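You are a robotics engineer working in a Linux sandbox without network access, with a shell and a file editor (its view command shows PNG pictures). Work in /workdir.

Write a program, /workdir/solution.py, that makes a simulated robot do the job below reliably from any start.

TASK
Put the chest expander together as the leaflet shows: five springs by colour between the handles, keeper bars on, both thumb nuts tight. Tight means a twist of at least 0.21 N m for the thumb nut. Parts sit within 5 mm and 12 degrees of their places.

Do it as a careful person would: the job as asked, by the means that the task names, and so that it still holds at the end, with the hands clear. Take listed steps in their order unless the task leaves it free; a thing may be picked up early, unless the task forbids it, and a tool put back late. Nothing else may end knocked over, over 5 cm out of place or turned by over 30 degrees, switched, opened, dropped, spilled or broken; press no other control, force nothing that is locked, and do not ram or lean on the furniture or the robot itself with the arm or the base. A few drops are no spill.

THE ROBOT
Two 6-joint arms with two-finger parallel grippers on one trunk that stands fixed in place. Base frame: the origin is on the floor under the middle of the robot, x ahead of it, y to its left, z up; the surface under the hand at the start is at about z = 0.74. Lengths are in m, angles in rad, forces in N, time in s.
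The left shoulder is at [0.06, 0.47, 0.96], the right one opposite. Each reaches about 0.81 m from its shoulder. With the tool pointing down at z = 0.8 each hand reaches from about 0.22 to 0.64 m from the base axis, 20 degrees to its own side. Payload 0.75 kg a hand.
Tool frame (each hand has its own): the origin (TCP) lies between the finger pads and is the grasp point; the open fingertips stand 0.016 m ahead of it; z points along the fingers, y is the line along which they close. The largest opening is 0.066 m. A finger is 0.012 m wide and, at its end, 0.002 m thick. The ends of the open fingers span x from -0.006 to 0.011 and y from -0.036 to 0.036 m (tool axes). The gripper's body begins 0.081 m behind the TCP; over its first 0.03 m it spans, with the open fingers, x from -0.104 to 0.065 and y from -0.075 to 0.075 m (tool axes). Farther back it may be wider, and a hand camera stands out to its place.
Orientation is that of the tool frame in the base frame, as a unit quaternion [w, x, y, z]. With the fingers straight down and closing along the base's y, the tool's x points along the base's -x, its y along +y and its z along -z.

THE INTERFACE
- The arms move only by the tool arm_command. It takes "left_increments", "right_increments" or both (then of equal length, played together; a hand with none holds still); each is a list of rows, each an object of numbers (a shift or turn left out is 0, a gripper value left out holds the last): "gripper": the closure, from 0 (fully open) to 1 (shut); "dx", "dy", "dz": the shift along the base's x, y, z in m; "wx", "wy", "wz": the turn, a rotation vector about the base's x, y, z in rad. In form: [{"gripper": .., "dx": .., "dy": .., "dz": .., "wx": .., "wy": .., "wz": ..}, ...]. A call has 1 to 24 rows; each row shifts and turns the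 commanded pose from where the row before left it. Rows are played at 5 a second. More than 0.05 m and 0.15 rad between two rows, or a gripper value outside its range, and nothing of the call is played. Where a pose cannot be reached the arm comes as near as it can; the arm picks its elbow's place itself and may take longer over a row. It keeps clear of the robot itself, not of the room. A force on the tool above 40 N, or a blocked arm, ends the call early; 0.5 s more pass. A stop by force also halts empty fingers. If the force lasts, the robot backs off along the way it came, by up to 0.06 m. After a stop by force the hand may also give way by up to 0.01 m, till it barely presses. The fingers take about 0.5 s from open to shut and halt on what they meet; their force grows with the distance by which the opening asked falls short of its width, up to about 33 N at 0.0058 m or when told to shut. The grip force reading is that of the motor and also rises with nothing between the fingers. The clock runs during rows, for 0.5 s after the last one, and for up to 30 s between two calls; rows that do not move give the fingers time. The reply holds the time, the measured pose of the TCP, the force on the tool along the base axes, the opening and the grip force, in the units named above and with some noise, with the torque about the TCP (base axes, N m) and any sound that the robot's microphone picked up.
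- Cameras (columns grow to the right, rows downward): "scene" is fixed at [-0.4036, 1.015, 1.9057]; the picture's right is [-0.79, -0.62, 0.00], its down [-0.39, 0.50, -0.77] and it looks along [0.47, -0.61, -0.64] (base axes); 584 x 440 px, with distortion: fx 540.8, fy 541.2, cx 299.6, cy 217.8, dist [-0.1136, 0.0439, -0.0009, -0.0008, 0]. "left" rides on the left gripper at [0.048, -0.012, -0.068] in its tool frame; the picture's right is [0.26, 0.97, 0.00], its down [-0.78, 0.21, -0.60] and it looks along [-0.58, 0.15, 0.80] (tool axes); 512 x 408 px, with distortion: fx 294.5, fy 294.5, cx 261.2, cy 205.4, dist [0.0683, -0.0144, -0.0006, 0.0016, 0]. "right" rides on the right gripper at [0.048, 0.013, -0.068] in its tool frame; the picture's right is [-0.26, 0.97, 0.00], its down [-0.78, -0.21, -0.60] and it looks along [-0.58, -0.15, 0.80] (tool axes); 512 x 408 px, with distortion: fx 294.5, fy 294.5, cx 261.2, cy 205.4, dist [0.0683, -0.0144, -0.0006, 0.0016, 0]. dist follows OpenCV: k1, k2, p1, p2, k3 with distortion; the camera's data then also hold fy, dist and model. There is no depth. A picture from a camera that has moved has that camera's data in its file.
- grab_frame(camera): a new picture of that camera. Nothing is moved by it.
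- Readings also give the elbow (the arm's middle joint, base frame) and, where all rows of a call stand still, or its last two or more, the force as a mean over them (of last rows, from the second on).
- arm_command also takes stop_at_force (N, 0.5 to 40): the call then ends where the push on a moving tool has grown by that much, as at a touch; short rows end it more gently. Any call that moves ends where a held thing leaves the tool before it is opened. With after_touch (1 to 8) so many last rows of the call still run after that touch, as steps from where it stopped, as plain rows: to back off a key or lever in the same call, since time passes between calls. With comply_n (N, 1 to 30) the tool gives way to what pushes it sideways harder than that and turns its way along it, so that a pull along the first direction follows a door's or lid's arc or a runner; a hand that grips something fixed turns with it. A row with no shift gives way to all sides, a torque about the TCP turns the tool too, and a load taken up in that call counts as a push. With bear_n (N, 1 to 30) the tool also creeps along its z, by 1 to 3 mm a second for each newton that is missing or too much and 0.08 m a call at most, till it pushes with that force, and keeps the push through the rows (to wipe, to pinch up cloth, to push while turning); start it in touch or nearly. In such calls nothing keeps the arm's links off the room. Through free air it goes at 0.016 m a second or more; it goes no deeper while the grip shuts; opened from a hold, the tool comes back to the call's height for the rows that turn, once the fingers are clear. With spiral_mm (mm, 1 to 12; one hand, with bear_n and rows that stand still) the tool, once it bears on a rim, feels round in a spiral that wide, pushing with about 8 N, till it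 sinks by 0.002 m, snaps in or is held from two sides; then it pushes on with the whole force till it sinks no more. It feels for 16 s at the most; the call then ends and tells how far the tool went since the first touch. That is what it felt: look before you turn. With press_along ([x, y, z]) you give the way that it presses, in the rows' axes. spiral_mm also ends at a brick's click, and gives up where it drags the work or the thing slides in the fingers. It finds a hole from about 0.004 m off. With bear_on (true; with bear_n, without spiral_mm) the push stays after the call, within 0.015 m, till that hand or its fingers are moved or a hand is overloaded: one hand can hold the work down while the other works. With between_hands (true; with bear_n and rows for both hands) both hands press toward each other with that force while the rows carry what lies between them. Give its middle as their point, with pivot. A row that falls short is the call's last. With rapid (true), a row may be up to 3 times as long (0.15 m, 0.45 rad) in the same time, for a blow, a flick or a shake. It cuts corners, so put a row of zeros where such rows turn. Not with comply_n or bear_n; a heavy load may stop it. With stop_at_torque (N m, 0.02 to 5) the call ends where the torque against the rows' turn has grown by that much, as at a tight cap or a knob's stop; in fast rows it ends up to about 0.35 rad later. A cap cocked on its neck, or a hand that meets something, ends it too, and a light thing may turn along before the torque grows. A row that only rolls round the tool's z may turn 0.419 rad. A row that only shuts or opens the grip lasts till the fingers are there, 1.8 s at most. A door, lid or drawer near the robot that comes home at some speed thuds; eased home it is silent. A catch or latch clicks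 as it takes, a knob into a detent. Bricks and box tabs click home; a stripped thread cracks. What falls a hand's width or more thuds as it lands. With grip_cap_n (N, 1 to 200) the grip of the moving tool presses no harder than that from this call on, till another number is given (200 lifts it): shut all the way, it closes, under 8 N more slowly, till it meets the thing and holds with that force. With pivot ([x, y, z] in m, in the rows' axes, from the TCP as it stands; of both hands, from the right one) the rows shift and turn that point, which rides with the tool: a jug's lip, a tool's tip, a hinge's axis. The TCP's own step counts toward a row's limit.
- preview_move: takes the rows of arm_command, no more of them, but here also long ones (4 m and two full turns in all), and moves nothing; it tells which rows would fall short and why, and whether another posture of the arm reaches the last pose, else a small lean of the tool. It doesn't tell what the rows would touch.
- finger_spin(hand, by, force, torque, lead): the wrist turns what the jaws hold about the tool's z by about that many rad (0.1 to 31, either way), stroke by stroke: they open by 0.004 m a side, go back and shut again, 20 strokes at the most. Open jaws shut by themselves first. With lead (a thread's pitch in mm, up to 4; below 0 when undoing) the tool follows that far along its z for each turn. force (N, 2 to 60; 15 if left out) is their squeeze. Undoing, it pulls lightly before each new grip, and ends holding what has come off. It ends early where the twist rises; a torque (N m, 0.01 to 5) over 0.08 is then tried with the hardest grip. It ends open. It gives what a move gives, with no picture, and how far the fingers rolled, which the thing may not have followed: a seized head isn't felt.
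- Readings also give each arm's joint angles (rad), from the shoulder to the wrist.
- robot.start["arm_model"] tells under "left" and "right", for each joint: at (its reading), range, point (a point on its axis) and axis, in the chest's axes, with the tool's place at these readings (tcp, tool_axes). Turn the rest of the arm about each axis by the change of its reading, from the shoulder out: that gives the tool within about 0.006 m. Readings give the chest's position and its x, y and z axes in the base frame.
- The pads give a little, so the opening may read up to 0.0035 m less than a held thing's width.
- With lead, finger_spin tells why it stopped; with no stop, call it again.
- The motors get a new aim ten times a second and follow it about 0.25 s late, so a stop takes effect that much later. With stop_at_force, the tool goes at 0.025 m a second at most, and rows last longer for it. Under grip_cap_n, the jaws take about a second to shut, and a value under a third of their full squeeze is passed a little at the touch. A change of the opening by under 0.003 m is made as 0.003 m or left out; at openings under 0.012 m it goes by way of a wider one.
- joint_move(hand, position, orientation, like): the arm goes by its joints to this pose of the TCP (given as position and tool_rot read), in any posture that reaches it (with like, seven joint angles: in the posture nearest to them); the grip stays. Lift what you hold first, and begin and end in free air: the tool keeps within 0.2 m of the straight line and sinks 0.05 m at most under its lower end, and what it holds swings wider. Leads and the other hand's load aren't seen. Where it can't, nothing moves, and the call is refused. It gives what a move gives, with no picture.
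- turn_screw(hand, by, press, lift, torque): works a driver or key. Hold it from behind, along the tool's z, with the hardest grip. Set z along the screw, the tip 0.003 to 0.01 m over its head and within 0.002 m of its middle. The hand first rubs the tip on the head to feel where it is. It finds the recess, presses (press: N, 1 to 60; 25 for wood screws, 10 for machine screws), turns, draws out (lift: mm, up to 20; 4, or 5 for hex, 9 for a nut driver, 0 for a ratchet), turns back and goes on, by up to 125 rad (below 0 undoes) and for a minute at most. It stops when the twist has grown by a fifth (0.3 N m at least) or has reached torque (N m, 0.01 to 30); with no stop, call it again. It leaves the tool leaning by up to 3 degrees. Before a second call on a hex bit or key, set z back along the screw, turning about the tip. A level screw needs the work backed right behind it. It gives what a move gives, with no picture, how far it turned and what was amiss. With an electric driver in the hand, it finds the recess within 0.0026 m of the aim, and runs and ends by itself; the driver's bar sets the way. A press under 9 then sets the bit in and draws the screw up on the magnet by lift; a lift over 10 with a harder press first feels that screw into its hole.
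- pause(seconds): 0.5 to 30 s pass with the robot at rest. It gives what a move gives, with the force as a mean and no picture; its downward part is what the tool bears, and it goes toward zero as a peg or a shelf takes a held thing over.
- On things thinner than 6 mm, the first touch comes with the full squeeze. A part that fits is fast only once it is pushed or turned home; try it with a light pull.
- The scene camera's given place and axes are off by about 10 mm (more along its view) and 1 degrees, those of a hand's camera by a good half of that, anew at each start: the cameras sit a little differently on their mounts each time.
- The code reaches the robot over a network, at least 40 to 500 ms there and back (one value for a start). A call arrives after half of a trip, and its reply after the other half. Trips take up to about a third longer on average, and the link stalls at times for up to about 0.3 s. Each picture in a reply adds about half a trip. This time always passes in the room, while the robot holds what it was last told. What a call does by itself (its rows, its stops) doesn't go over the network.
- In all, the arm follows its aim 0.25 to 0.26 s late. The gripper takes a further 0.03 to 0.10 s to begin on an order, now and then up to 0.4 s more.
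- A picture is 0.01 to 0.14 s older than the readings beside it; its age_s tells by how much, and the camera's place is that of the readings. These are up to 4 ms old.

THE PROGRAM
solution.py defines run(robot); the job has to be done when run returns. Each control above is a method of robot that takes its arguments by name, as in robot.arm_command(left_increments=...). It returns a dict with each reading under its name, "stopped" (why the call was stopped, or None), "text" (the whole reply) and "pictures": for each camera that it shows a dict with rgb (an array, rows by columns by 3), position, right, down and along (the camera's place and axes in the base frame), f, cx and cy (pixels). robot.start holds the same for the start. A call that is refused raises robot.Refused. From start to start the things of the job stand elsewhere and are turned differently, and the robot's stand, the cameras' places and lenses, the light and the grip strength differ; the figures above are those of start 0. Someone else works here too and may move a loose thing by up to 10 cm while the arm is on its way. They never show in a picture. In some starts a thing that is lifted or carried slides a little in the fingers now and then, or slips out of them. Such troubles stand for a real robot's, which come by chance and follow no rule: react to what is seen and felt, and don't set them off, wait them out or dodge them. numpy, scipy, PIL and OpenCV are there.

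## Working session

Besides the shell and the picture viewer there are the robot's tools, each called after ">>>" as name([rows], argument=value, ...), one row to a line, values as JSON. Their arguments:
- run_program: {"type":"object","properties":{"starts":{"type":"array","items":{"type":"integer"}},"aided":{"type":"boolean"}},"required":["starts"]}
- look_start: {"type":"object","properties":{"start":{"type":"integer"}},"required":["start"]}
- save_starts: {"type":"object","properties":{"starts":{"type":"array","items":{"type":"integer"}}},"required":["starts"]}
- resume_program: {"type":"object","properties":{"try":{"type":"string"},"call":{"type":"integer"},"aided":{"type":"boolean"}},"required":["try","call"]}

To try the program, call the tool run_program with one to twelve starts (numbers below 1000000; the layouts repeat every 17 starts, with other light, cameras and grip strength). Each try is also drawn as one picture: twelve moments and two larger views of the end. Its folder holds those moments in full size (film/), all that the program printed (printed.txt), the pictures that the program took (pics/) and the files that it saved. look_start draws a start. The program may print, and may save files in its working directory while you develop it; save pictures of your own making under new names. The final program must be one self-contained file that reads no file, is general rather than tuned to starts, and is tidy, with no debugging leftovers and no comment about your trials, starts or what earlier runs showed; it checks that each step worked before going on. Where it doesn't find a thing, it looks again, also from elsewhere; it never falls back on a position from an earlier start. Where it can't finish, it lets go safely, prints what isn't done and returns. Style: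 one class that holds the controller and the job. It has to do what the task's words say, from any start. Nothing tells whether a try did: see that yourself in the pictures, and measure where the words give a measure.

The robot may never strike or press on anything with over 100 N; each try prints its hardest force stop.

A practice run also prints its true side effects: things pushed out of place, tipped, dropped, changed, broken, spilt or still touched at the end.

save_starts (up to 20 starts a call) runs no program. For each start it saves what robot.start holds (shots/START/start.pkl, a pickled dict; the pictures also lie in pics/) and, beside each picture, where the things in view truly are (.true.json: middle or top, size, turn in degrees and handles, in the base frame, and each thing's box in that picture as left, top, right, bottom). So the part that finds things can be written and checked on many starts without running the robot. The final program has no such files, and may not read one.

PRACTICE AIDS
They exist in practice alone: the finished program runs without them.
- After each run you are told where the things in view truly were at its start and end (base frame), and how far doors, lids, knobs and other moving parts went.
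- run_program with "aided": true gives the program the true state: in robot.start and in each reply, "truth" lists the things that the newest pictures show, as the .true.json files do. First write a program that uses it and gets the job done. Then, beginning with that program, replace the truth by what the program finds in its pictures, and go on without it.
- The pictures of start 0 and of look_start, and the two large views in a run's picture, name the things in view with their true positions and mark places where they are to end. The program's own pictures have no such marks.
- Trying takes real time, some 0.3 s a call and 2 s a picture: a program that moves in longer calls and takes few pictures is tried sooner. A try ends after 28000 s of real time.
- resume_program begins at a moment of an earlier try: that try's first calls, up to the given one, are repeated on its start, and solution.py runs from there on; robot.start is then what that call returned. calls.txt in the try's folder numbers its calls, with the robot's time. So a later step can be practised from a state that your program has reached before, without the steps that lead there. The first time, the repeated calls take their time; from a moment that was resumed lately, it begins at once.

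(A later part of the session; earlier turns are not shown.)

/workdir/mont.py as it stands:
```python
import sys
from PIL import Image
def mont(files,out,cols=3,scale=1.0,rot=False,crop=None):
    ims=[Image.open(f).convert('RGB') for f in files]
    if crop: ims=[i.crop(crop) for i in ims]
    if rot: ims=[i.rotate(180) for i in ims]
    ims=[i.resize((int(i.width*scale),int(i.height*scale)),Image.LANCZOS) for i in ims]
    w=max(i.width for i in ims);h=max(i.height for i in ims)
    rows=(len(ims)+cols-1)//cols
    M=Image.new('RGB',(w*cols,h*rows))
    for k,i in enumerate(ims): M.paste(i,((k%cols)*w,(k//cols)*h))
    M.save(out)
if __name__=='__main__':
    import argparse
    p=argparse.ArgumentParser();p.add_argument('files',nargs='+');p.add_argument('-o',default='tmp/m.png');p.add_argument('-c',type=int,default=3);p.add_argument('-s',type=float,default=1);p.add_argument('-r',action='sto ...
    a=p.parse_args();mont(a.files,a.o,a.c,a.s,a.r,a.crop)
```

>>> run_program(starts=[1,2,3,4,5,6,7,8,9,10,11,12])

```text
start 1: the program ran to its end; ended at 1703 s after 1291 calls; force stops 0; side effects: none; picture: runs/022_start1/film.png
truly, at the start (base frame, m): expander handle middle [0.56, 0.216, 0.756], turned -99.0 degrees; expander handle middle [0.47, 0.398, 0.764], turned 89.0 degrees; yellow expander spring middle [0.524, -0.228, 0.759], turned 0.0 degrees; blue expander spring middle [0.524, -0.186, 0.759], turned 0.0 degrees; red expander spring middle [0.524, -0.354, 0.759], turned 0.0 degrees; blue expander spring middle [0.524, -0.312, 0.759], turned 0.0 degrees; yellow expander spring middle [0.524, -0.27, 0.759], turned 0.0 degrees; keeper bar middle [0.59, 0.43, 0.752], turned -1.0 degrees; keeper bar middle [0.645, 0.429,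 0.752], turned -1.0 degrees; thumb nut middle [0.444, 0.504, 0.755], turned 43.0 degrees; thumb nut middle [0.496, 0.499, 0.755], turned -58.0 degrees; expander spring board middle [0.524, -0.27, 0.749], turned -90.0 degrees
truly, at the end (base frame, m): expander handle middle [0.391, 0.212, 0.756], turned -87.0 degrees; expander handle middle [0.402, -0.113, 0.756], turned 93.0 degrees; yellow expander spring middle [0.452, 0.052, 0.751], turned 92.0 degrees; blue expander spring middle [0.425, 0.05, 0.751], turned 92.0 degrees; red expander spring middle [0.397, 0.049, 0.751], turned 92.0 degrees; blue expander spring middle [0.369, 0.047, 0.751], turned 92.0 degrees; yellow expander spring middle [0.341, 0.046, 0.751], turned 92.0 degrees; keeper bar middle [0.4, -0.071, 0.757], turned -88.0 degrees; keeper bar middle [0.393, 0.17, 0.757], turned 92.0 degrees; thumb nut middle [0.393, 0.169, 0.769], turned -116.0 degrees; expander parts board middle [0.531, 0.432, 0.744], turned -91.0 degrees; expander spring board middle [0.524, -0.272, 0.749], turned -90.0 degrees
UNDONE [] t 1703 wall 3425

start 2: the program ran to its end; ended at 1994 s after 1364 calls; force stops 0; side effects: none; picture: runs/022_start2/film.png
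truly, at the start (base frame, m): expander handle middle [0.535, 0.179, 0.756], turned -81.0 degrees; expander handle middle [0.485, 0.354, 0.764], turned 91.0 degrees; yellow expander spring middle [0.513, -0.278, 0.759], turned 7.0 degrees; blue expander spring middle [0.509, -0.236, 0.759], turned 7.0 degrees; red expander spring middle [0.528, -0.403, 0.759], turned 7.0 degrees; blue expander spring middle [0.523, -0.362, 0.759], turned 7.0 degrees; yellow expander spring middle [0.518, -0.32, 0.759], turned 7.0 degrees; keeper bar middle [0.605, 0.39, 0.752], turned 1.0 degrees; keeper bar middle [0.66, 0.391, 0.752], turned 1.0 degrees; thumb nut middle [0.444, 0.461, 0.755], turned -89.0 degrees; thumb nut middle [0.519, 0.461, 0.755], turned -89.0 degrees; expander spring board middle [0.518, -0.32, 0.749], turned -83.0 degrees; expander parts board middle [0.545, 0.39, 0.744], turned -89.0 degrees
truly, at the end (base frame, m): expander handle middle [0.399, 0.141, 0.756], turned -86.0 degrees; expander handle middle [0.411, -0.184, 0.757], turned 95.0 degrees; yellow expander spring middle [0.461, -0.018, 0.752], turned 91.0 degrees; blue expander spring middle [0.433, -0.021, 0.752], turned 91.0 degrees; red expander spring middle [0.405, -0.023, 0.751], turned 91.0 degrees; blue expander spring middle [0.376, -0.025, 0.751], turned 91.0 degrees; yellow expander spring middle [0.349, -0.027, 0.751], turned 91.0 degrees; keeper bar middle [0.407, -0.142, 0.757], turned -85.0 degrees; keeper bar middle [0.402, 0.099, 0.757], turned 94.0 degrees; thumb nut middle [0.407, -0.141, 0.769], turned 172.0 degrees; thumb nut middle [0.402, 0.099, 0.769], turned -146.0 degrees; expander spring board middle [0.519, -0.333, 0.749], turned -82.0 degrees; expander parts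 board middle [0.545, 0.39, 0.744], turned -89.0 degrees
UNDONE [] t 1994 wall 3909

start 3: the program ran to its end; ended at 1791 s after 1407 calls; force stops 0; side effects: none; picture: runs/022_start3/film.png
truly, at the start (base frame, m): expander handle middle [0.464, 0.078, 0.756], turned -83.0 degrees; expander handle middle [0.365, 0.246, 0.764], turned 89.0 degrees; yellow expander spring middle [0.461, -0.386, 0.759], turned -4.0 degrees; blue expander spring middle [0.464, -0.344, 0.759], turned -4.0 degrees; red expander spring middle [0.469, -0.531, 0.755], turned 171.0 degrees; blue expander spring middle [0.455, -0.47, 0.759], turned -4.0 degrees; yellow expander spring middle [0.458, -0.428, 0.759], turned -4.0 degrees; keeper bar middle [0.485, 0.279, 0.752], turned -1.0 degrees; keeper bar middle [0.54, 0.279, 0.752], turned -1.0 degrees; thumb nut middle [0.326, 0.353, 0.755], turned -91.0 degrees; thumb nut middle [0.401, 0.352, 0.755], turned -91.0 degrees; expander parts board middle [0.425, 0.28, 0.744], turned -91.0 degrees; expander spring board middle [0.458, -0.428, 0.749], turned -94.0 degrees
truly, at the end (base frame, m): expander handle middle [0.314, 0.083, 0.756], turned -92.0 degrees; expander handle middle [0.299, -0.242, 0.756], turned 88.0 degrees; yellow expander spring middle [0.25, -0.079, 0.751], turned 87.0 degrees; blue expander spring middle [0.334, -0.082, 0.751], turned 87.0 degrees; red expander spring middle [0.306, -0.081, 0.751], turned -93.0 degrees; blue expander spring middle [0.278, -0.08, 0.751], turned 87.0 degrees; yellow expander spring middle [0.362, -0.084, 0.751], turned 87.0 degrees; keeper bar middle [0.301, -0.2, 0.757], turned 88.0 degrees; keeper bar middle [0.312, 0.04, 0.757], turned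 87.0 degrees; thumb nut middle [0.3, -0.199, 0.769], turned -121.0 degrees; thumb nut middle [0.312, 0.04, 0.769], turned 118.0 degrees; expander spring board middle [0.458, -0.428, 0.749], turned -94.0 degrees; expander parts board middle [0.425, 0.28, 0.744], turned -91.0 degrees
UNDONE [] t 1791 wall 3659

start 4: the program ran to its end; ended at 212 s after 136 calls; force stops 0; side effects: none; picture: runs/022_start4/film.png
truly, at the start (base frame, m): expander handle middle [0.496, 0.242, 0.756], turned -86.0 degrees; expander handle middle [0.423, 0.403, 0.764], turned 90.0 degrees; yellow expander spring middle [0.481, -0.214, 0.759], turned -9.0 degrees; blue expander spring middle [0.487, -0.172, 0.759], turned -9.0 degrees; red expander spring middle [0.462, -0.338, 0.759], turned -9.0 degrees; blue expander spring middle [0.468, -0.297, 0.759], turned -9.0 degrees; yellow expander spring middle [0.474, -0.255, 0.759], turned -9.0 degrees; keeper bar middle [0.544, 0.437, 0.752], turned 0.0 degrees; keeper bar middle [0.599, 0.437, 0.752], turned 0.0 degrees; thumb nut middle [0.384, 0.51, 0.755], turned -90.0 degrees; thumb nut middle [0.44, 0.512, 0.755], turned 123.0 degrees; expander parts board middle [0.484, 0.438, 0.744], turned -90.0 degrees; expander spring board middle [0.474, -0.255, 0.749], turned -99.0 degrees
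truly, at the end (base frame, m): expander handle middle [0.352, 0.263, 0.756], turned -90.0 degrees; expander handle middle [0.355, -0.064, 0.756], turned 90.0 degrees; yellow expander spring middle [0.481, -0.214, 0.759], turned -9.0 degrees; blue expander spring middle [0.487, -0.172, 0.759], turned -9.0 degrees; red expander spring middle [0.462, -0.338, 0.759], turned -9.0 degrees; blue expander spring middle [0.468, -0.297, 0.759], turned -9.0 degrees; yellow expander spring middle [0.474, -0.255, 0.759], turned -9.0 degrees; keeper bar middle [0.544, 0.437, 0.752], turned 0.0 degrees; keeper bar middle [0.599, 0.437, 0.752], turned 0.0 degrees; thumb nut middle [0.384, 0.51, 0.755], turned -90.0 degrees; thumb nut middle [0.44, 0.512, 0.755], turned 123.0 degrees; expander parts board middle [0.484, 0.438, 0.744], turned -90.0 degrees; expander spring board middle [0.474, -0.255, 0.749], turned -99.0 degrees
UNDONE ['fetching the left keeper bar', 'fetching the right keeper bar', 'fetching the right thumb nut', 'spring 3 (red spring)', 'spring 2 (blue spring)', 'spring 4 (blue spring)', 'spring 1 (yellow spring)', 'spring 5 (yellow spring)', 'the left keeper bar', 'the right keeper bar', 'putting on the left thumb nut', 'tightening the left thumb nut', 'putting on the right thumb nut', 'tightening the right thumb nut'] t 212 wall 171

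start 5: the program ran to its end; ended at 1772 s after 1397 calls; force stops 0; side effects: none; picture: runs/022_start5/film.png
truly, at the start (base frame, m): expander handle middle [0.422, 0.124, 0.756], turned -109.0 degrees; expander handle middle [0.37, 0.303, 0.764], turned 86.0 degrees; yellow expander spring middle [0.431, -0.322, 0.759], turned -6.0 degrees; blue expander spring middle [0.427, -0.27, 0.759], turned -11.0 degrees; red expander spring middle [0.418, -0.448, 0.759], turned -6.0 degrees; blue expander spring middle [0.423, -0.406, 0.759], turned -6.0 degrees; yellow expander spring middle [0.427, -0.364, 0.759], turned -6.0 degrees; keeper bar middle [0.493, 0.328, 0.752], turned -4.0 degrees; keeper bar middle [0.548, 0.324, 0.752], turned -4.0 degrees; thumb nut middle [0.339, 0.412, 0.755], turned -94.0 degrees; thumb nut middle [0.414, 0.407, 0.755], turned -94.0 degrees; expander spring board middle [0.427, -0.364, 0.749], turned -96.0 degrees; expander parts board middle [0.433, 0.333, 0.744], turned -94.0 degrees
truly, at the end (base frame, m): expander handle middle [0.298, 0.138, 0.756], turned -87.0 degrees; expander handle middle [0.317, -0.187, 0.756], turned 94.0 degrees; yellow expander spring middle [0.364, -0.022, 0.751], turned 93.0 degrees; blue expander spring middle [0.336, -0.024, 0.751], turned 93.0 degrees; red expander spring middle [0.308, -0.026, 0.751], turned 93.0 degrees; blue expander spring middle [0.28, -0.028, 0.751], turned 93.0 degrees; yellow expander spring middle [0.252, -0.029, 0.751], turned 93.0 degrees; keeper bar middle [0.314, -0.145, 0.757], turned -86.0 degrees; keeper bar middle [0.3, 0.095, 0.757], turned 93.0 degrees; thumb nut middle [0.315, -0.144, 0.769], turned 160.0 degrees; thumb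 nut middle [0.301, 0.095, 0.769], turned -163.0 degrees; expander spring board middle [0.427, -0.364, 0.749], turned -96.0 degrees; expander parts board middle [0.433, 0.333, 0.744], turned -94.0 degrees
UNDONE [] t 1772 wall 3642

start 6: the program ran to its end; ended at 2216 s after 1770 calls; force stops 0; side effects: none; picture: runs/022_start6/film.png
truly, at the start (base frame, m): expander handle middle [0.568, 0.187, 0.756], turned -92.0 degrees; expander handle middle [0.529, 0.347, 0.764], turned 90.0 degrees; yellow expander spring middle [0.56, -0.267, 0.759], turned 7.0 degrees; blue expander spring middle [0.555, -0.226, 0.759], turned 7.0 degrees; red expander spring middle [0.574, -0.393, 0.759], turned 7.0 degrees; blue expander spring middle [0.57, -0.351, 0.759], turned 7.0 degrees; yellow expander spring middle [0.565, -0.309, 0.759], turned 7.0 degrees; keeper bar middle [0.649, 0.382, 0.752], turned 0.0 degrees; keeper bar middle [0.704, 0.382, 0.752], turned 0.0 degrees; thumb nut middle [0.489, 0.454, 0.755], turned -90.0 degrees; thumb nut middle [0.574, 0.457, 0.755], turned -94.0 degrees; expander spring board middle [0.565, -0.309, 0.749], turned -83.0 degrees
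truly, at the end (base frame, m): expander handle middle [0.484, 0.155, 0.756], turned -94.0 degrees; expander handle middle [0.47, -0.173, 0.756], turned 87.0 degrees; yellow expander spring middle [0.532, -0.012, 0.751], turned 88.0 degrees; blue expander spring middle [0.505, -0.011, 0.751], turned 88.0 degrees; red expander spring middle [0.477, -0.009, 0.751], turned 88.0 degrees; blue expander spring middle [0.449, -0.007, 0.751], turned 88.0 degrees; yellow expander spring middle [0.42, -0.006, 0.751], turned 88.0 degrees; keeper bar middle [0.472, -0.129, 0.757], turned -92.0 degrees; keeper bar middle [0.481, 0.112, 0.757], turned 86.0 degrees; thumb nut middle [0.472, -0.13, 0.775], turned 72.0 degrees; thumb nut middle [0.481, 0.112, 0.769], turned -163.0 degrees; expander spring board middle [0.574, -0.334, 0.749], turned -82.0 degrees; expander parts board middle [0.589, 0.382, 0.744], turned -90.0 degrees
UNDONE ['tightening the right thumb nut'] t 2216 wall 4254

start 7: the program ran to its end; ended at 1656 s after 1257 calls; force stops 0; side effects: none; picture: runs/022_start7/film.png
truly, at the start (base frame, m): expander handle middle [0.459, 0.231, 0.756], turned -78.0 degrees; expander handle middle [0.369, 0.4, 0.764], turned 86.0 degrees; yellow expander spring middle [0.451, -0.236, 0.759], turned 5.0 degrees; blue expander spring middle [0.448, -0.194, 0.759], turned 5.0 degrees; red expander spring middle [0.461, -0.362, 0.759], turned 5.0 degrees; blue expander spring middle [0.458, -0.32, 0.759], turned 5.0 degrees; yellow expander spring middle [0.455, -0.278, 0.759], turned 5.0 degrees; keeper bar middle [0.491, 0.426, 0.752], turned -4.0 degrees; keeper bar middle [0.546, 0.422, 0.752], turned -4.0 degrees; thumb nut middle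 [0.32, 0.508, 0.755], turned 6.0 degrees; thumb nut middle [0.411, 0.504, 0.755], turned -94.0 degrees; expander spring board middle [0.455, -0.278, 0.749], turned -85.0 degrees; expander parts board middle [0.431, 0.43, 0.744], turned -94.0 degrees
truly, at the end (base frame, m): expander handle middle [0.345, 0.205, 0.756], turned -96.0 degrees; expander handle middle [0.312, -0.119, 0.756], turned 84.0 degrees; yellow expander spring middle [0.273, 0.047, 0.751], turned 84.0 degrees; blue expander spring middle [0.356, 0.038, 0.751], turned 84.0 degrees; red expander spring middle [0.329, 0.041, 0.751], turned 84.0 degrees; blue expander spring middle [0.301, 0.044, 0.751], turned 84.0 degrees; yellow expander spring middle [0.384, 0.035, 0.751], turned 84.0 degrees; keeper bar middle [0.315, -0.077, 0.757], turned -96.0 degrees; keeper bar middle [0.341, 0.162, 0.757], turned 84.0 degrees; thumb nut middle [0.316, -0.077, 0.769], turned -54.0 degrees; thumb nut middle [0.341, 0.162, 0.769], turned 179.0 degrees; expander parts board middle [0.431, 0.43, 0.744], turned -94.0 degrees; expander spring board middle [0.455, -0.279, 0.749], turned -85.0 degrees
UNDONE [] t 1656 wall 3677

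start 8: the program ran to its end; ended at 2106 s after 1276 calls; force stops 0; side effects: none; picture: runs/022_start8/film.png
truly, at the start (base frame, m): expander handle middle [0.532, 0.216, 0.756], turned -57.0 degrees; expander handle middle [0.447, 0.396, 0.764], turned 113.0 degrees; yellow expander spring middle [0.554, -0.237, 0.759], turned 9.0 degrees; blue expander spring middle [0.547, -0.195, 0.759], turned 9.0 degrees; red expander spring middle [0.573, -0.361, 0.759], turned 9.0 degrees; blue expander spring middle [0.567, -0.32, 0.759], turned 9.0 degrees; yellow expander spring middle [0.56, -0.278, 0.759], turned 9.0 degrees; keeper bar middle [0.59, 0.43, 0.752], turned 0.0 degrees; keeper bar middle [0.645, 0.43, 0.752], turned 0.0 degrees; thumb nut middle [0.43, 0.519, 0.755], turned 127.0 degrees; thumb nut middle [0.505, 0.502, 0.755], turned -90.0 degrees; expander spring board middle [0.56, -0.278, 0.749], turned -81.0 degrees; expander parts board middle [0.53, 0.43, 0.744], turned -90.0 degrees
truly, at the end (base frame, m): expander handle middle [0.42, 0.183, 0.756], turned -93.0 degrees; expander handle middle [0.409, -0.142, 0.756], turned 88.0 degrees; yellow expander spring middle [0.47, 0.017, 0.751], turned 88.0 degrees; blue expander spring middle [0.442, 0.018, 0.751], turned 88.0 degrees; red expander spring middle [0.414, 0.019, 0.751], turned 88.0 degrees; blue expander spring middle [0.386, 0.02, 0.751], turned 88.0 degrees; yellow expander spring middle [0.358, 0.021, 0.751], turned 88.0 degrees; keeper bar middle [0.41, -0.1, 0.757], turned -92.0 degrees; keeper bar middle [0.419, 0.14, 0.757], turned 87.0 degrees; thumb nut middle [0.41, -0.099, 0.769], turned -10.0 degrees; thumb nut middle [0.418, 0.14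, 0.769], turned 164.0 degrees; expander parts board middle [0.53, 0.43, 0.744], turned -90.0 degrees; expander spring board middle [0.563, -0.289, 0.749], turned -79.0 degrees
UNDONE [] t 2106 wall 3616

start 9: the program ran to its end; ended at 1938 s after 1222 calls; force stops 0; side effects: none; picture: runs/022_start9/film.png
truly, at the start (base frame, m): expander handle middle [0.489, 0.065, 0.756], turned -89.0 degrees; expander handle middle [0.412, 0.246, 0.764], turned 89.0 degrees; yellow expander spring middle [0.469, -0.375, 0.759], turned -5.0 degrees; blue expander spring middle [0.472, -0.333, 0.759], turned -5.0 degrees; red expander spring middle [0.457, -0.501, 0.759], turned -5.0 degrees; blue expander spring middle [0.461, -0.459, 0.759], turned -5.0 degrees; yellow expander spring middle [0.465, -0.417, 0.759], turned -5.0 degrees; keeper bar middle [0.532, 0.279, 0.752], turned -1.0 degrees; keeper bar middle [0.587, 0.279, 0.752], turned -1.0 degrees; thumb nut middle [0.373, 0.353, 0.755], turned -91.0 degrees; thumb nut middle [0.448, 0.352, 0.755], turned -91.0 degrees; expander spring board middle [0.465, -0.417, 0.749], turned -95.0 degrees; expander parts board middle [0.472, 0.28, 0.744], turned -91.0 degrees
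truly, at the end (base frame, m): expander handle middle [0.341, 0.108, 0.756], turned -91.0 degrees; expander handle middle [0.339, -0.218, 0.756], turned 89.0 degrees; blue expander spring middle [0.368, -0.057, 0.751], turned 89.0 degrees; red expander spring middle [0.339, -0.056, 0.751], turned 90.0 degrees; blue expander spring middle [0.312, -0.056, 0.751], turned 90.0 degrees; yellow expander spring middle [0.284, -0.054, 0.751], turned 89.0 degrees; keeper bar middle [0.339, -0.176, 0.757], turned 90.0 degrees; thumb nut middle [0.443, -0.64, 0.747], turned 141.0 degrees; expander spring board middle [0.465, -0.417, 0.749], turned -95.0 degrees; expander parts board middle [0.472, 0.28, 0.744], turned -91.0 degrees
UNDONE ['putting on the left thumb nut', 'tightening the left thumb nut', 'putting on the right thumb nut', 'tightening the right thumb nut'] t 1938 wall 1625

start 10: the program ran to its end; ended at 2085 s after 1396 calls; force stops 0; side effects: none; picture: runs/022_start10/film.png
truly, at the start (base frame, m): expander handle middle [0.49, 0.227, 0.756], turned -83.0 degrees; expander handle middle [0.465, 0.4, 0.764], turned 95.0 degrees; yellow expander spring middle [0.541, -0.232, 0.759], turned -17.0 degrees; blue expander spring middle [0.554, -0.192, 0.759], turned -17.0 degrees; red expander spring middle [0.505, -0.353, 0.759], turned -17.0 degrees; blue expander spring middle [0.517, -0.313, 0.759], turned -17.0 degrees; yellow expander spring middle [0.529, -0.273, 0.759], turned -17.0 degrees; keeper bar middle [0.581, 0.446, 0.752], turned 5.0 degrees; keeper bar middle [0.636, 0.451, 0.752], turned 5.0 degrees; thumb nut middle [0.415, 0.502, 0.755], turned -85.0 degrees; thumb nut middle [0.484, 0.519, 0.755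], turned 35.0 degrees; expander spring board middle [0.529, -0.273, 0.749], turned -107.0 degrees
truly, at the end (base frame, m): expander handle middle [0.41, 0.245, 0.757], turned -89.0 degrees; expander handle middle [0.424, -0.082, 0.757], turned 91.0 degrees; yellow expander spring middle [0.474, 0.082, 0.751], turned 93.0 degrees; blue expander spring middle [0.389, 0.08, 0.751], turned 93.0 degrees; red expander spring middle [0.417, 0.081, 0.751], turned 93.0 degrees; blue expander spring middle [0.446, 0.082, 0.751], turned 93.0 degrees; yellow expander spring middle [0.361, 0.08, 0.751], turned 93.0 degrees; keeper bar middle [0.424, -0.04, 0.757], turned -89.0 degrees; keeper bar middle [0.411, 0.202, 0.757], turned 91.0 degrees; thumb nut middle [0.423, -0.039, 0.769], turned 156.0 degrees; thumb nut middle [0.411, 0.202, 0.769], turned -29.0 degrees; expander parts board middle [0.522, 0.44, 0.744], turned -85.0 degrees; expander spring board middle [0.53, -0.277, 0.749], turned -106.0 degrees
UNDONE [] t 2085 wall 3843

start 11: the program ran to its end; ended at 2149 s after 1543 calls; force stops 0; side effects: none; picture: runs/022_start11/film.png
truly, at the start (base frame, m): expander handle middle [0.572, 0.19, 0.756], turned -96.0 degrees; expander handle middle [0.545, 0.359, 0.764], turned 4.0 degrees; yellow expander spring middle [0.64, -0.273, 0.759], turned 1.0 degrees; blue expander spring middle [0.639, -0.231, 0.759], turned 1.0 degrees; red expander spring middle [0.643, -0.399, 0.759], turned 1.0 degrees; blue expander spring middle [0.642, -0.357, 0.759], turned 1.0 degrees; yellow expander spring middle [0.641, -0.315, 0.759], turned 1.0 degrees; keeper bar middle [0.647, 0.399, 0.752], turned 3.0 degrees; keeper bar middle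 [0.702, 0.402, 0.752], turned 3.0 degrees; thumb nut middle [0.483, 0.462, 0.755], turned -87.0 degrees; thumb nut middle [0.558, 0.466, 0.755], turned -87.0 degrees
truly, at the end (base frame, m): expander handle middle [0.481, 0.167, 0.756], turned -95.0 degrees; expander handle middle [0.453, -0.158, 0.756], turned 85.0 degrees; yellow expander spring middle [0.411, 0.008, 0.751], turned 85.0 degrees; blue expander spring middle [0.495, 0.001, 0.751], turned 85.0 degrees; red expander spring middle [0.466, 0.003, 0.751], turned 85.0 degrees; blue expander spring middle [0.439, 0.006, 0.751], turned 85.0 degrees; yellow expander spring middle [0.523, -0.002, 0.751], turned 85.0 degrees; keeper bar middle [0.456, -0.115, 0.757], turned -95.0 degrees; keeper bar middle [0.478, 0.124, 0.757], turned -95.0 degrees; thumb nut middle [0.456, -0.115, 0.769], turned 139.0 degrees; thumb nut middle [0.477, 0.124, 0.769], turned -139.0 degrees; expander spring board middle [0.64, -0.318, 0.749], turned -88.0 degrees; expander parts board middle [0.587, 0.396, 0.744], turned -87.0 degrees; expander leaflet middle [0.87, 0.091, 0.873], turned -89.0 degrees
Traceback (most recent call last):
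  File "solution.py", line 1769, in run
    try: s.work()
         ~~~~~~^^
  File "solution.py", line 1675, in work
    self.attempt(self.next_step, troubles)
    ~~~~~~~~~~~~^^^^^^^^^^^^^^^^^^^^^^^^^^
  File "solution.py", line 1682, in attempt
    action()
    ~~~~~~^^
  File "solution.py", line 1740, in next_step
    if time.time()-T0>s.limit: raise TimeoutError('dev limit')
                               ^^^^^^^^^^^^^^^^^^^^^^^^^^^^^^^
TimeoutError: dev limit
UNDONE ['tightening the right thumb nut'] t 2149 wall 4591

start 12: the program ran to its end; ended at 1591 s after 1283 calls; force stops 0; side effects: none; picture: runs/022_start12/film.png
truly, at the start (base frame, m): expander handle middle [0.415, 0.074, 0.756], turned -81.0 degrees; expander handle middle [0.376, 0.237, 0.764], turned -1.0 degrees; yellow expander spring middle [0.437, -0.373, 0.759], turned -15.0 degrees; blue expander spring middle [0.448, -0.333, 0.759], turned -15.0 degrees; red expander spring middle [0.394, -0.506, 0.759], turned 165.0 degrees; blue expander spring middle [0.415, -0.454, 0.759], turned -15.0 degrees; yellow expander spring middle [0.426, -0.414, 0.759], turned -15.0 degrees; keeper bar middle [0.499, 0.276, 0.752], turned 0.0 degrees; keeper bar middle [0.554, 0.276, 0.752], turned 0.0 degrees; thumb nut middle [0.338, 0.346, 0.755], turned -90.0 degrees; thumb nut middle [0.413, 0.347, 0.755], turned -90.0 degrees; expander spring board middle [0.426, -0.414, 0.749], turned -105.0 degrees; expander parts board middle [0.439, 0.275, 0.744], turned -90.0 degrees; expander leaflet middle [0.736, -0.044, 0.873], turned -87.0 degrees
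truly, at the end (base frame, m): expander handle middle [0.371, 0.064, 0.757], turned -70.0 degrees; expander handle middle [0.48, -0.243, 0.756], turned 109.0 degrees; yellow expander spring middle [0.479, -0.072, 0.751], turned 109.0 degrees; blue expander spring middle [0.4, -0.1, 0.751], turned 110.0 degrees; red expander spring middle [0.426, -0.091, 0.751], turned -70.0 degrees; blue expander spring middle [0.453, -0.081, 0.751], turned 109.0 degrees; yellow expander spring middle [0.373, -0.109, 0.751], turned 110.0 degrees; keeper bar middle [0.465, -0.203, 0.757], turned -70.0 degrees; keeper bar middle [0.386, 0.023, 0.757], turned 109.0 degrees; thumb nut middle [0.466, -0.202, 0.769], turned -175.0 degrees; thumb nut middle [0.385, 0.024, 0.769], turned 174.0 degrees; expander spring board middle [0.422, -0.423, 0.749], turned -104.0 degrees; expander parts board middle [0.439, 0.275, 0.744], turned -90.0 degrees
UNDONE [] t 1590 wall 3398
```

```bash
cd /workdir; for k in 1 2 3 4 5 6 7 8 9 10 11 12; do echo "=== $k"; grep -n 'Trouble\|SOUND\|STOP' runs/022_start$k/log.txt | grep -v 'torque' | cut -c1-200 | uniq -f1 | head -24; done
```

```text
=== 1
373:  STOP 894 stopped in row 4 (right hand): the held thing left the tool; the commanded pose is now the measured one
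374:Trouble: stopped in row 4 (right hand): the held thing left the tool; the commanded pose is now the measured one
380:Trouble: it has been moved
385:Trouble: it is not where it was
429:  STOP 1031 stopped in row 12 (right hand): the arm was blocked (hand on something outside); the commanded pose is now the measured one
435:Trouble: the fingers do not get to it
=== 2
224:Trouble: a spring is off its pegs
333:Trouble: the fingers do not get to it
341:  STOP 781 stopped in row 10 (left hand): the arm was blocked (hand on something outside); the commanded pose is now the measured one
=== 3
88:Trouble: it has been moved
115:Trouble: a handle cannot be made out
282:Trouble: it does not lie on its pegs
401:Trouble: a thumb nut cannot be made out
422:Trouble: the fingers do not get to it
=== 4
54:Trouble: the left hand cannot reach [0.63 0.43 0.78]
58:Trouble: a keeper bar is out of reach
=== 5
99:Trouble: it has been moved
160:Trouble: the handles have shifted
237:  STOP 539 stopped in row 12 (right hand): the held thing left the tool; the commanded pose is now the measured one
238:Trouble: stopped in row 12 (right hand): the held thing left the tool; the commanded pose is now the measured one
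370:Trouble: the fingers do not get to it
448:  STOP 1099 stopped in row 4 (right hand): the held thing left the tool; the commanded pose is now the measured one
449:Trouble: stopped in row 4 (right hand): the held thing left the tool; the commanded pose is now the measured one
512:  STOP 1303 stopped in row 3 (right hand): the held thing left the tool; the commanded pose is now the measured one
=== 6
78:Trouble: it is not where it was
85:Trouble: the fingers do not get to it
103:Trouble: it has been moved
461:  STOP 1132 stopped in row 3 (left hand): the held thing left the tool; the commanded pose is now the measured one
467:Trouble: it does not get tight
477:Trouble: the fingers do not get to it
485:  STOP 1209 stopped in row 10 (left hand): the arm was blocked (hand on something outside); the commanded pose is now the measured one
488:Trouble: the fingers do not get to it
493:Trouble: it has been moved
501:Trouble: a thumb nut cannot be made out
511:  STOP 1277 stopped in row 9 (left hand): the arm was blocked (hand on something outside); the commanded pose is now the measured one
513:  STOP 1281 stopped in row 2 (left hand): the held thing left the tool; the commanded pose is now the measured one
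514:Trouble: stopped in row 2 (left hand): the held thing left the tool; the commanded pose is now the measured one
524:Trouble: the fingers do not get to it
534:  STOP 1355 stopped in row 7 (left hand): the held thing left the tool; the commanded pose is now the measured one
637:Trouble: the fingers do not get to it
=== 7
319:Trouble: the fingers do not get to it
329:  STOP 782 stopped in row 9 (left hand): the held thing left the tool; the commanded pose is now the measured one
343:Trouble: a thumb nut cannot be made out
372:  STOP 917 stopped in row 3 (left hand): the held thing left the tool; the commanded pose is now the measured one
408:Trouble: the fingers do not get to it
=== 8
67:Trouble: it is not where it was
=== 9
41:Trouble: it has been moved
83:  STOP 209 stopped in row 1 (right hand): the held thing left the tool; the commanded pose is now the measured one
84:Trouble: stopped in row 1 (right hand): the held thing left the tool; the commanded pose is now the measured one
93:  STOP 233 stopped in row 4 (right hand): the held thing left the tool; the commanded pose is now the measured one
94:Trouble: stopped in row 4 (right hand): the held thing left the tool; the commanded pose is now the measured one
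362:Trouble: a thumb nut is not to be seen
=== 10
32:  STOP 80 stopped in row 1 (left hand): the held thing left the tool; the commanded pose is now the measured one
33:Trouble: stopped in row 1 (left hand): the held thing left the tool; the commanded pose is now the measured one
52:Trouble: it has been moved
126:Trouble: the handles have shifted
321:  STOP 670 stopped in row 4 (left hand): the held thing left the tool; the commanded pose is now the measured one
322:Trouble: stopped in row 4 (left hand): the held thing left the tool; the commanded pose is now the measured one
426:Trouble: the fingers do not get to it
=== 11
41:Trouble: it has been moved
354:Trouble: the fingers do not get to it
=== 12
313:  STOP 735 stopped in row 15 (left hand): the held thing left the tool; the commanded pose is now the measured one
317:Trouble: the fingers do not get to it
337:  STOP 817 stopped in row 11 (left hand): the held thing left the tool; the commanded pose is now the measured one
451:Trouble: the fingers do not get to it
479:  STOP 1223 stopped in row 23 (right hand): the held thing left the tool; the commanded pose is now the measured one
```

```bash
cd /workdir; for k in 1 2 3 5 6 7 8 10 11 12; do echo "=== $k"; grep -h -A1 'tightened\|square' runs/022_start$k/log.txt | grep -v '^   L\|^--\|MARK\|STOP' | sed 's/thumb nut//; s/0\././g' | cut -c1-260; done
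```

```text
=== 1
864 tightened  .10629472210458057 [.1  .11 .13 .12 .1  .1  .14 .12 .1  .13 .12 .13 .11 .25 .17 .27 .21 .24 .39 .4  .44 .4  .45 .54 .55] .4069106894784885 .625 .0252
882 square  2.0 -2.8 1.6 True
1133 tightened  .12205887464124146 [.2  .17 .17 .17 .2  .23 .2  .23 .17 .22 .21 .17 .21 .19 .18 .24 .25 .28 .27 .35 .36 .37 .4  .51 .48 .48] .3672631470494049 .651 .0252
1150 square  -4.7 -3.7 .1 True
1203 tightened  .12205887464124146 [.19 .21 .19 .22 .21 .24 .26 .22 .17 .06 .29 .21 .25 .2  .06 .24 .36 .33 .4  .39 .42 .47 .5  .52] .3730519992210492 .663 .0252
1220 square  -4.3 -4.0 -.1 True
1268 tightened  .12205887464124146 [.22 .29 .33 .34 .33 .4  .42 .45 .4  .49 .51 .57] .40124526485174844 1.389 .0252
1285 square  -4.0 -4.0 .2 True
=== 2
837 tightened  .12346079185233168 [.09 .13 .15 .24 .12 .15 .23 .14 .19 .19 .23 .22 .23 .36 .29 .35 .35 .45 .44 .49 .59] .3825342073140897 .855 .0252
855 square  26.9 41.9 7.0 True
920 tightened  .12346079185233168 [.18 .25 .15 .21 .24 .24 .18 .29 .31 .3  .33 .4  .34 .43 .39 .45 .52 .53] .37449687028731105 1.016 .0252
938 square  -7.2 -7.8 6.2 True
993 tightened  .12346079185233168 [.14 .17 .28 .16 .16 .15 .22 .16 .25 .23 .19 .3  .26 .39 .35 .46 .49 .52] .3648524292342592 1.012 .0252
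1011 square  -1.8 -1.7 5.7 True
1208 tightened  .06012064179530431 [.02 .1  .07 .08 .07 .06 .04 .1  .08 .07 .1  .08 .1  .1  .1  .07 .1  .1  .08 .1  .16 .16 .2  .25 .23 .26 .32 .31 .4  .48 .5 ] .40013461491051944 .206 .0252
1225 square  -15.7 -12.7 2.8 True
1275 tightened  .06012064179530431 [.08 .05 .07 .05 .07 .11 .15 .12 .18 .15 .14 .26 .28 .3  .31 .33 .37 .41 .42 .46] .36932515441942626 .918 .0248
1292 square  -14.6 -13.2 .9 True
1339 tightened  .06012064179530431 [.13 .09 .06 .08 .05 .09 .08 .08 .11 .14 .14 .2  .22 .25 .31 .41 .32 .55] .3660718346234417 1.072 .0248
1356 square  -14.3 -8.5 8.4 True
=== 3
1108 tightened  .11225187525887034 [.18 .09 .1  .16 .11 .2  .14 .15 .13 .23 .23 .28 .28 .31 .48 .42 .51 .48 .52] .38963693143203254 .955 .0256
1126 square  7.8 1.3 2.8 True
1187 tightened  .11225187525887034 [.14 .13 .1  .2  .18 .18 .25 .29 .27 .32 .34 .46 .43 .39 .39 .4  .53 .43] .3430056371555087 .942 .0262
1205 square  -.4 -.4 3.6 True
1384 tightened  .10391738797182817 [.19 .03 .07 .09 .23 .07 .05 .24 .21 .1  .13 .07 .07 .07 .09 .12 .11 .38 .29 .43 .26 .3  .33 .43 .41 .53 .49] .37428643358916386 .471 .026
1401 square  -1.1 2.7 -.3 True
=== 5
1069 tightened  .061879018887242655 [.1  .05 .09 .09 .18 .09 .04 .17 .1  .19 .26 .19 .33 .29 .39 .39 .31 .45 .46 .6 ] .441218394294287 .806 .0253
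1087 square  2.2 -.8 3.4 True
1303 tightened  .1139889003491619 [.04 .1  .14 .12 .15 .15 .17 .11 .19 .12 .14 .2  .01 .27 .17 .22 .35 .2  .4  .35 .34 .49 .31 .4  .02] .2882924312941447 .707 .0
1320 square  1.4 4.6 6.9 True
1374 tightened  .1139889003491619 [.14 .19 .1  .15 .07 .13 .05 .09 .11 .07 .13 .14 .18 .22 .19 .26 .28 .32 .37 .39 .32 .53 .55 .56] .4302564707470573 .686 .0253
1391 square  -.4 .5 1.5 True
=== 6
959 tightened  .08506665938127808 [.14 .18 .16 .07 .13 .1  .09 .1  .13 .11 .1  .13 .08 .17 .14 .22 .21 .29 .37 .38 .43 .45 .44 .49] .3766817867766349 .707 .025
977 square  13.9 14.8 4.3 True
1052 tightened  .08506665938127808 [.13 .1  .1  .16 .09 .12 .2  .18 .18 .15 .17 .1  .22 .23 .27 .28 .25 .31 .35 .35 .41 .44 .61] .4012302654446148 .756 .0253
1070 square  -8.0 -1.9 5.2 True
1132 tightened  .08506665938127808 [ .21  .22  .35  .26  .32  .33  .34  .31  .33  .34  .31 -.01] .2444205672955965 1.435 .0
1150 square  -6.0 2.2 3.6 False
Trouble: it does not get tight
1410 tightened  .08506665938127808 [.06 .14 .12 .09 .17 .12 .03 .12 .11 .1  .15 .21 .25 .26 .34 .28 .32 .38 .4  .41 .45 .5 ] .36664698554243075 .759 .0253
1428 square  -52.5 -41.0 .3 True
1507 tightened  .08506665938127808 [.06 .07 .04 .08 .11 .05 .08 .16 .11 .03 .1  .17 .15 .14 .11 .21 .15 .19 .23 .27 .26 .32 .38 .38 .4  .41 .46 .47] .36281879395487887 .45 .0253
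1525 square  45.9 52.6 3.2 True
1586 tightened  .08506665938127808 [.19 .2  .2  .27 .28 .33 .37 .37 .35 .44 .46 .52] .388621118918657 1.41 .0253
1604 square  6.8 -1.6 3.2 True
=== 7
917 tightened  .16317245622503915 [.23 .23 .22 .1  .2  .22 .19 .1  .27 .08 .23 .13 .23 .26 .29 .18 .31 .2  .35 .29 .24 .42 .33 .46 .46 .49 .51 .47 .51 .48 .42 .25 .  ] .3322367191482515 .033 .0
934 square  2.4 -.9 2.2 True
1238 tightened  .07910630193738136 [.15 .19 .14 .08 .11 .11 .12 .16 .17 .13 .13 .11 .11 .12 .13 .17 .2  .22 .22 .39 .42 .43 .45 .49] .3784591750032388 .6 .0253
1255 square  -.4 .5 1.4 True
=== 8
856 tightened  .11877348872129483 [.17 .15 .17 .19 .12 .15 .14 .24 .17 .25 .19 .32 .33 .27 .39 .42 .44 .47 .45 .48 .49 .59] .3986141473266188 .85 .0252
874 square  2.8 -1.1 4.1 True
1118 tightened  .13623259235396537 [.1  .11 .11 .15 .14 .11 .15 .14 .19 .08 .15 .16 .14 .17 .17 .21 .25 .23 .3  .45 .47 .41 .49 .34 .32 .22 .16 .02 .14 .53 .44 .53] .36448663350481214 .206 .025
1135 square  -21.8 -4.0 8.9 True
1181 tightened  .13623259235396537 [.17 .17 .16 .16 .21 .26 .21 .16 .2  .31 .26 .28 .31 .44 .34 .53 .45 .58] .3828286984203947 1.054 .025
1198 square  -18.2 -.2 9.6 True
1253 tightened  .13623259235396537 [.17 .15 .14 .18 .17 .23 .23 .23 .21 .26 .36 .29 .33 .35 .34 .38 .52 .42 .51 .47] .3472926250915219 .932 .0252
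1270 square  -16.1 1.7 1.2 True
=== 10
941 tightened  .07388773022691822 [.19 .18 .09 .1  .1  .07 .03 .08 .13 .06 .19 .14 .24 .12 .24 .21 .29 .34 .26 .28 .33 .38 .41 .41 .44] .34680798484101255 .586 .0252
959 square  8.1 11.7 4.3 True
1253 tightened  .13404311703136115 [.16 .24 .23 .27 .35 .37 .4  .43 .46 .48 .53 .55] .3827677899040294 1.433 .0252
1270 square  5.2 5.3 2.3 True
1314 tightened  .13404311703136115 [.23 .24 .29 .27 .3  .34 .38 .43 .43 .46 .49 .55] .3639013211776043 1.405 .0252
1331 square  5.9 5.9 2.7 True
1373 tightened  .13404311703136115 [.16 .18 .26 .31 .36 .39 .38 .4  .5  .48 .51] .3655666899855238 1.461 .0252
1390 square  6.9 6.3 2.6 True
=== 11
963 tightened  .12467124426195626 [.12 .11 .09 .14 .11 .12 .15 .25 .14 .21 .21 .34 .37 .32 .35 .35 .37 .46 .51 .49] .36032785546465934 .859 .0255
981 square  2.0 2.0 4.1 True
1398 tightened  .11524152056110393 [.16 .11 .09 .08 .1  .09 .09 .09 .1  .08 .09 .09 .06 .07 .17 .19 .23 .23 .31 .33 .35 .41 .41 .42 .49 .55] .3709083065664125 .588 .0252
1415 square  -6.6 .2 9.4 True
1459 tightened  .11524152056110393 [.2  .22 .21 .25 .31 .25 .32 .32 .36 .35 .42 .51 .52] .3722269970201936 1.33 .0252
1476 square  -1.3 3.2 14.1 True
1526 tightened  .11524152056110393 [.12 .21 .23 .29 .31 .31 .37 .4  .4  .42 .34 .56 .48 .5 ] .40043071792787566 1.271 .0252
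1543 square  .9 4.4 15.4 True
=== 12
872 tightened  .12207321674635499 [.16 .12 .18 .11 .19 .19 .26 .25 .31 .31 .34 .41 .35 .4  .5  .4  .38 .36 .34 .24] .30819276078871527 .862 .0259
889 square  2.4 -1.5 2.0 True
1261 tightened  .10203182335962306 [.07 .05 .07 .08 .1  .1  .13 .22 .12 .05 .12 .14 .23 .08 .17 .26 .29 .21 .25 .35 .42 .47 .45 .5 ] .3696339040858077 .702 .0252
1277 square  .9 .0 .6 True
```

```bash
cd /workdir; tail -42 runs/022_start8/log.txt | cut -c1-170; cd runs; python3 ../mont.py $(ls 022_start8/L*.jpg | tail -2) $(ls 022_start11/L*.jpg | tail -2) -o ../tmp/m.png -c 2 -s 1.4
```

```text
  STOP 1072 stopped in row 14 (right hand): the torque grew by the amount asked; the commanded pose is now the measured one
1072 stroke thumb nut [ 5.1  0.1 -0. ] [[ 3.3  2.6 -1.8]] -0.258 0.0254 -0.318
   L1078 r ok *ha92/0 *th85/0
1082 take thumb nut 0.2 [ 2.  -2.1 22.3] [ 410.9 -111.   741.3   -2.5    2.4   92.3] t 1787 wall 2890
1085 drawn thumb nut [416.3 139.2 741.5  -0.1  -0.8 -92. ] [[-0.8  0.8  3.2]] [3.1, 1.3, 0.1] [-10.0, -9.0, 0.7]
1086 drawn thumb nut [417.9 137.9 742.    0.   -1.4 -92.3] [[-0.6 -0.5  2.2]] [0.6, 2.1, -0.4] [-9.0, -8.6, -0.5]
1118 tightened thumb nut 0.13623259235396537 [0.1  0.11 0.11 0.15 0.14 0.11 0.15 0.14 0.19 0.08 0.15 0.16 0.14 0.17 0.17 0.21 0.25 0.23 0.3  0.45 0.47 0.41 0.49 0.34 0.32
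   L1122 r ok *ha94/0 *th76/0
   L1131 l ok *ha-- *ha92/0 th87/0
   L1135 r FAIL *ha93/0 *ha-- th92/0
1135 square thumb nut -21.8 -4.0 8.9 True
   L1139 l ok *ha96/0 th84/1
   L1142 l ok *ha97/0
1147 gripped handle 24.7 [-0.4 -0.1 -0.6 -0.1  0.3 -0. ]
   L1153 r ok *ha81/0 *th80/0
   L1157 r ok *ha77/0 *th82/1
1159 take thumb nut 1.9 [ 2.9 -0.7 21.9] [ 413.2 -114.6  741.2   -2.5    2.2   91.1] t 1911 wall 3178
1162 drawn thumb nut [417.3 137.  738.1   0.6   0.2 -92.3] [[-0.1  0.8  3. ]] [3.7, 0.9, -1.0] [-7.0, -7.4, -0.4]
1163 drawn thumb nut [419.  136.7 738.    1.   -0.2 -92.3] [[0.2 0.5 3. ]] [3.9, 1.7, -1.2] [-7.2, -6.2, 0.7]
1181 tightened thumb nut 0.13623259235396537 [0.17 0.17 0.16 0.16 0.21 0.26 0.21 0.16 0.2  0.31 0.26 0.28 0.31 0.44 0.34 0.53 0.45 0.58] 0.3828286984203947 1.054 0.025
   L1185 r ok *ha88/0 ha78/0 *th82/0
   L1194 l ok *ha-- *ha90/0 th88/0
   L1198 r FAIL *ha90/0 *ha-- th92/0
1198 square thumb nut -18.2 -0.2 9.6 True
   L1202 l ok *ha96/0 th86/0
   L1205 l ok *ha96/0
1212 gripped handle 24.7 [ 1.1 -0.  -0.8 -0.1  0.5 -0.1]
   L1218 r ok *ha81/0 *th81/0
   L1222 r ok *ha88/0 ha75/0 *th84/1
1229 take thumb nut 0.7 [ 0.4 -2.7 22.8] [ 413.1 -115.4  741.    -2.4    2.1   90.7] t 2020 wall 3429
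1232 drawn thumb nut [418.2 137.2 736.4   1.6  -0.  -92.5] [[1.3 0.6 4. ]] [6.4, -0.4, 0.1] [-5.3, -5.0, 0.4]
1233 drawn thumb nut [419.9 136.4 736.6   2.1  -0.5 -92.5] [[ 2.4 -0.   4.2]] [5.5, -0.1, 1.8] [-5.2, -4.9, -0.3]
1253 tightened thumb nut 0.13623259235396537 [0.17 0.15 0.14 0.18 0.17 0.23 0.23 0.23 0.21 0.26 0.36 0.29 0.33 0.35 0.34 0.38 0.52 0.42 0.51 0.47] 0.3472926250915219 0.93
   L1257 r ok *ha89/0 ha73/1 *th82/1
   L1266 l ok *ha-- *ha91/0 th86/0
   L1270 r FAIL *ha92/0 *ha-- th92/0
1270 square thumb nut -16.1 1.7 10.2 True
MARK 1270 1270 t 2086.5
STEP t 2086 wall 3604
   L1274 l ok be100/0 da77/0 *ha86/1 th87/1
The chest expander is put together.
MARK end 1276 t 2105.9
```

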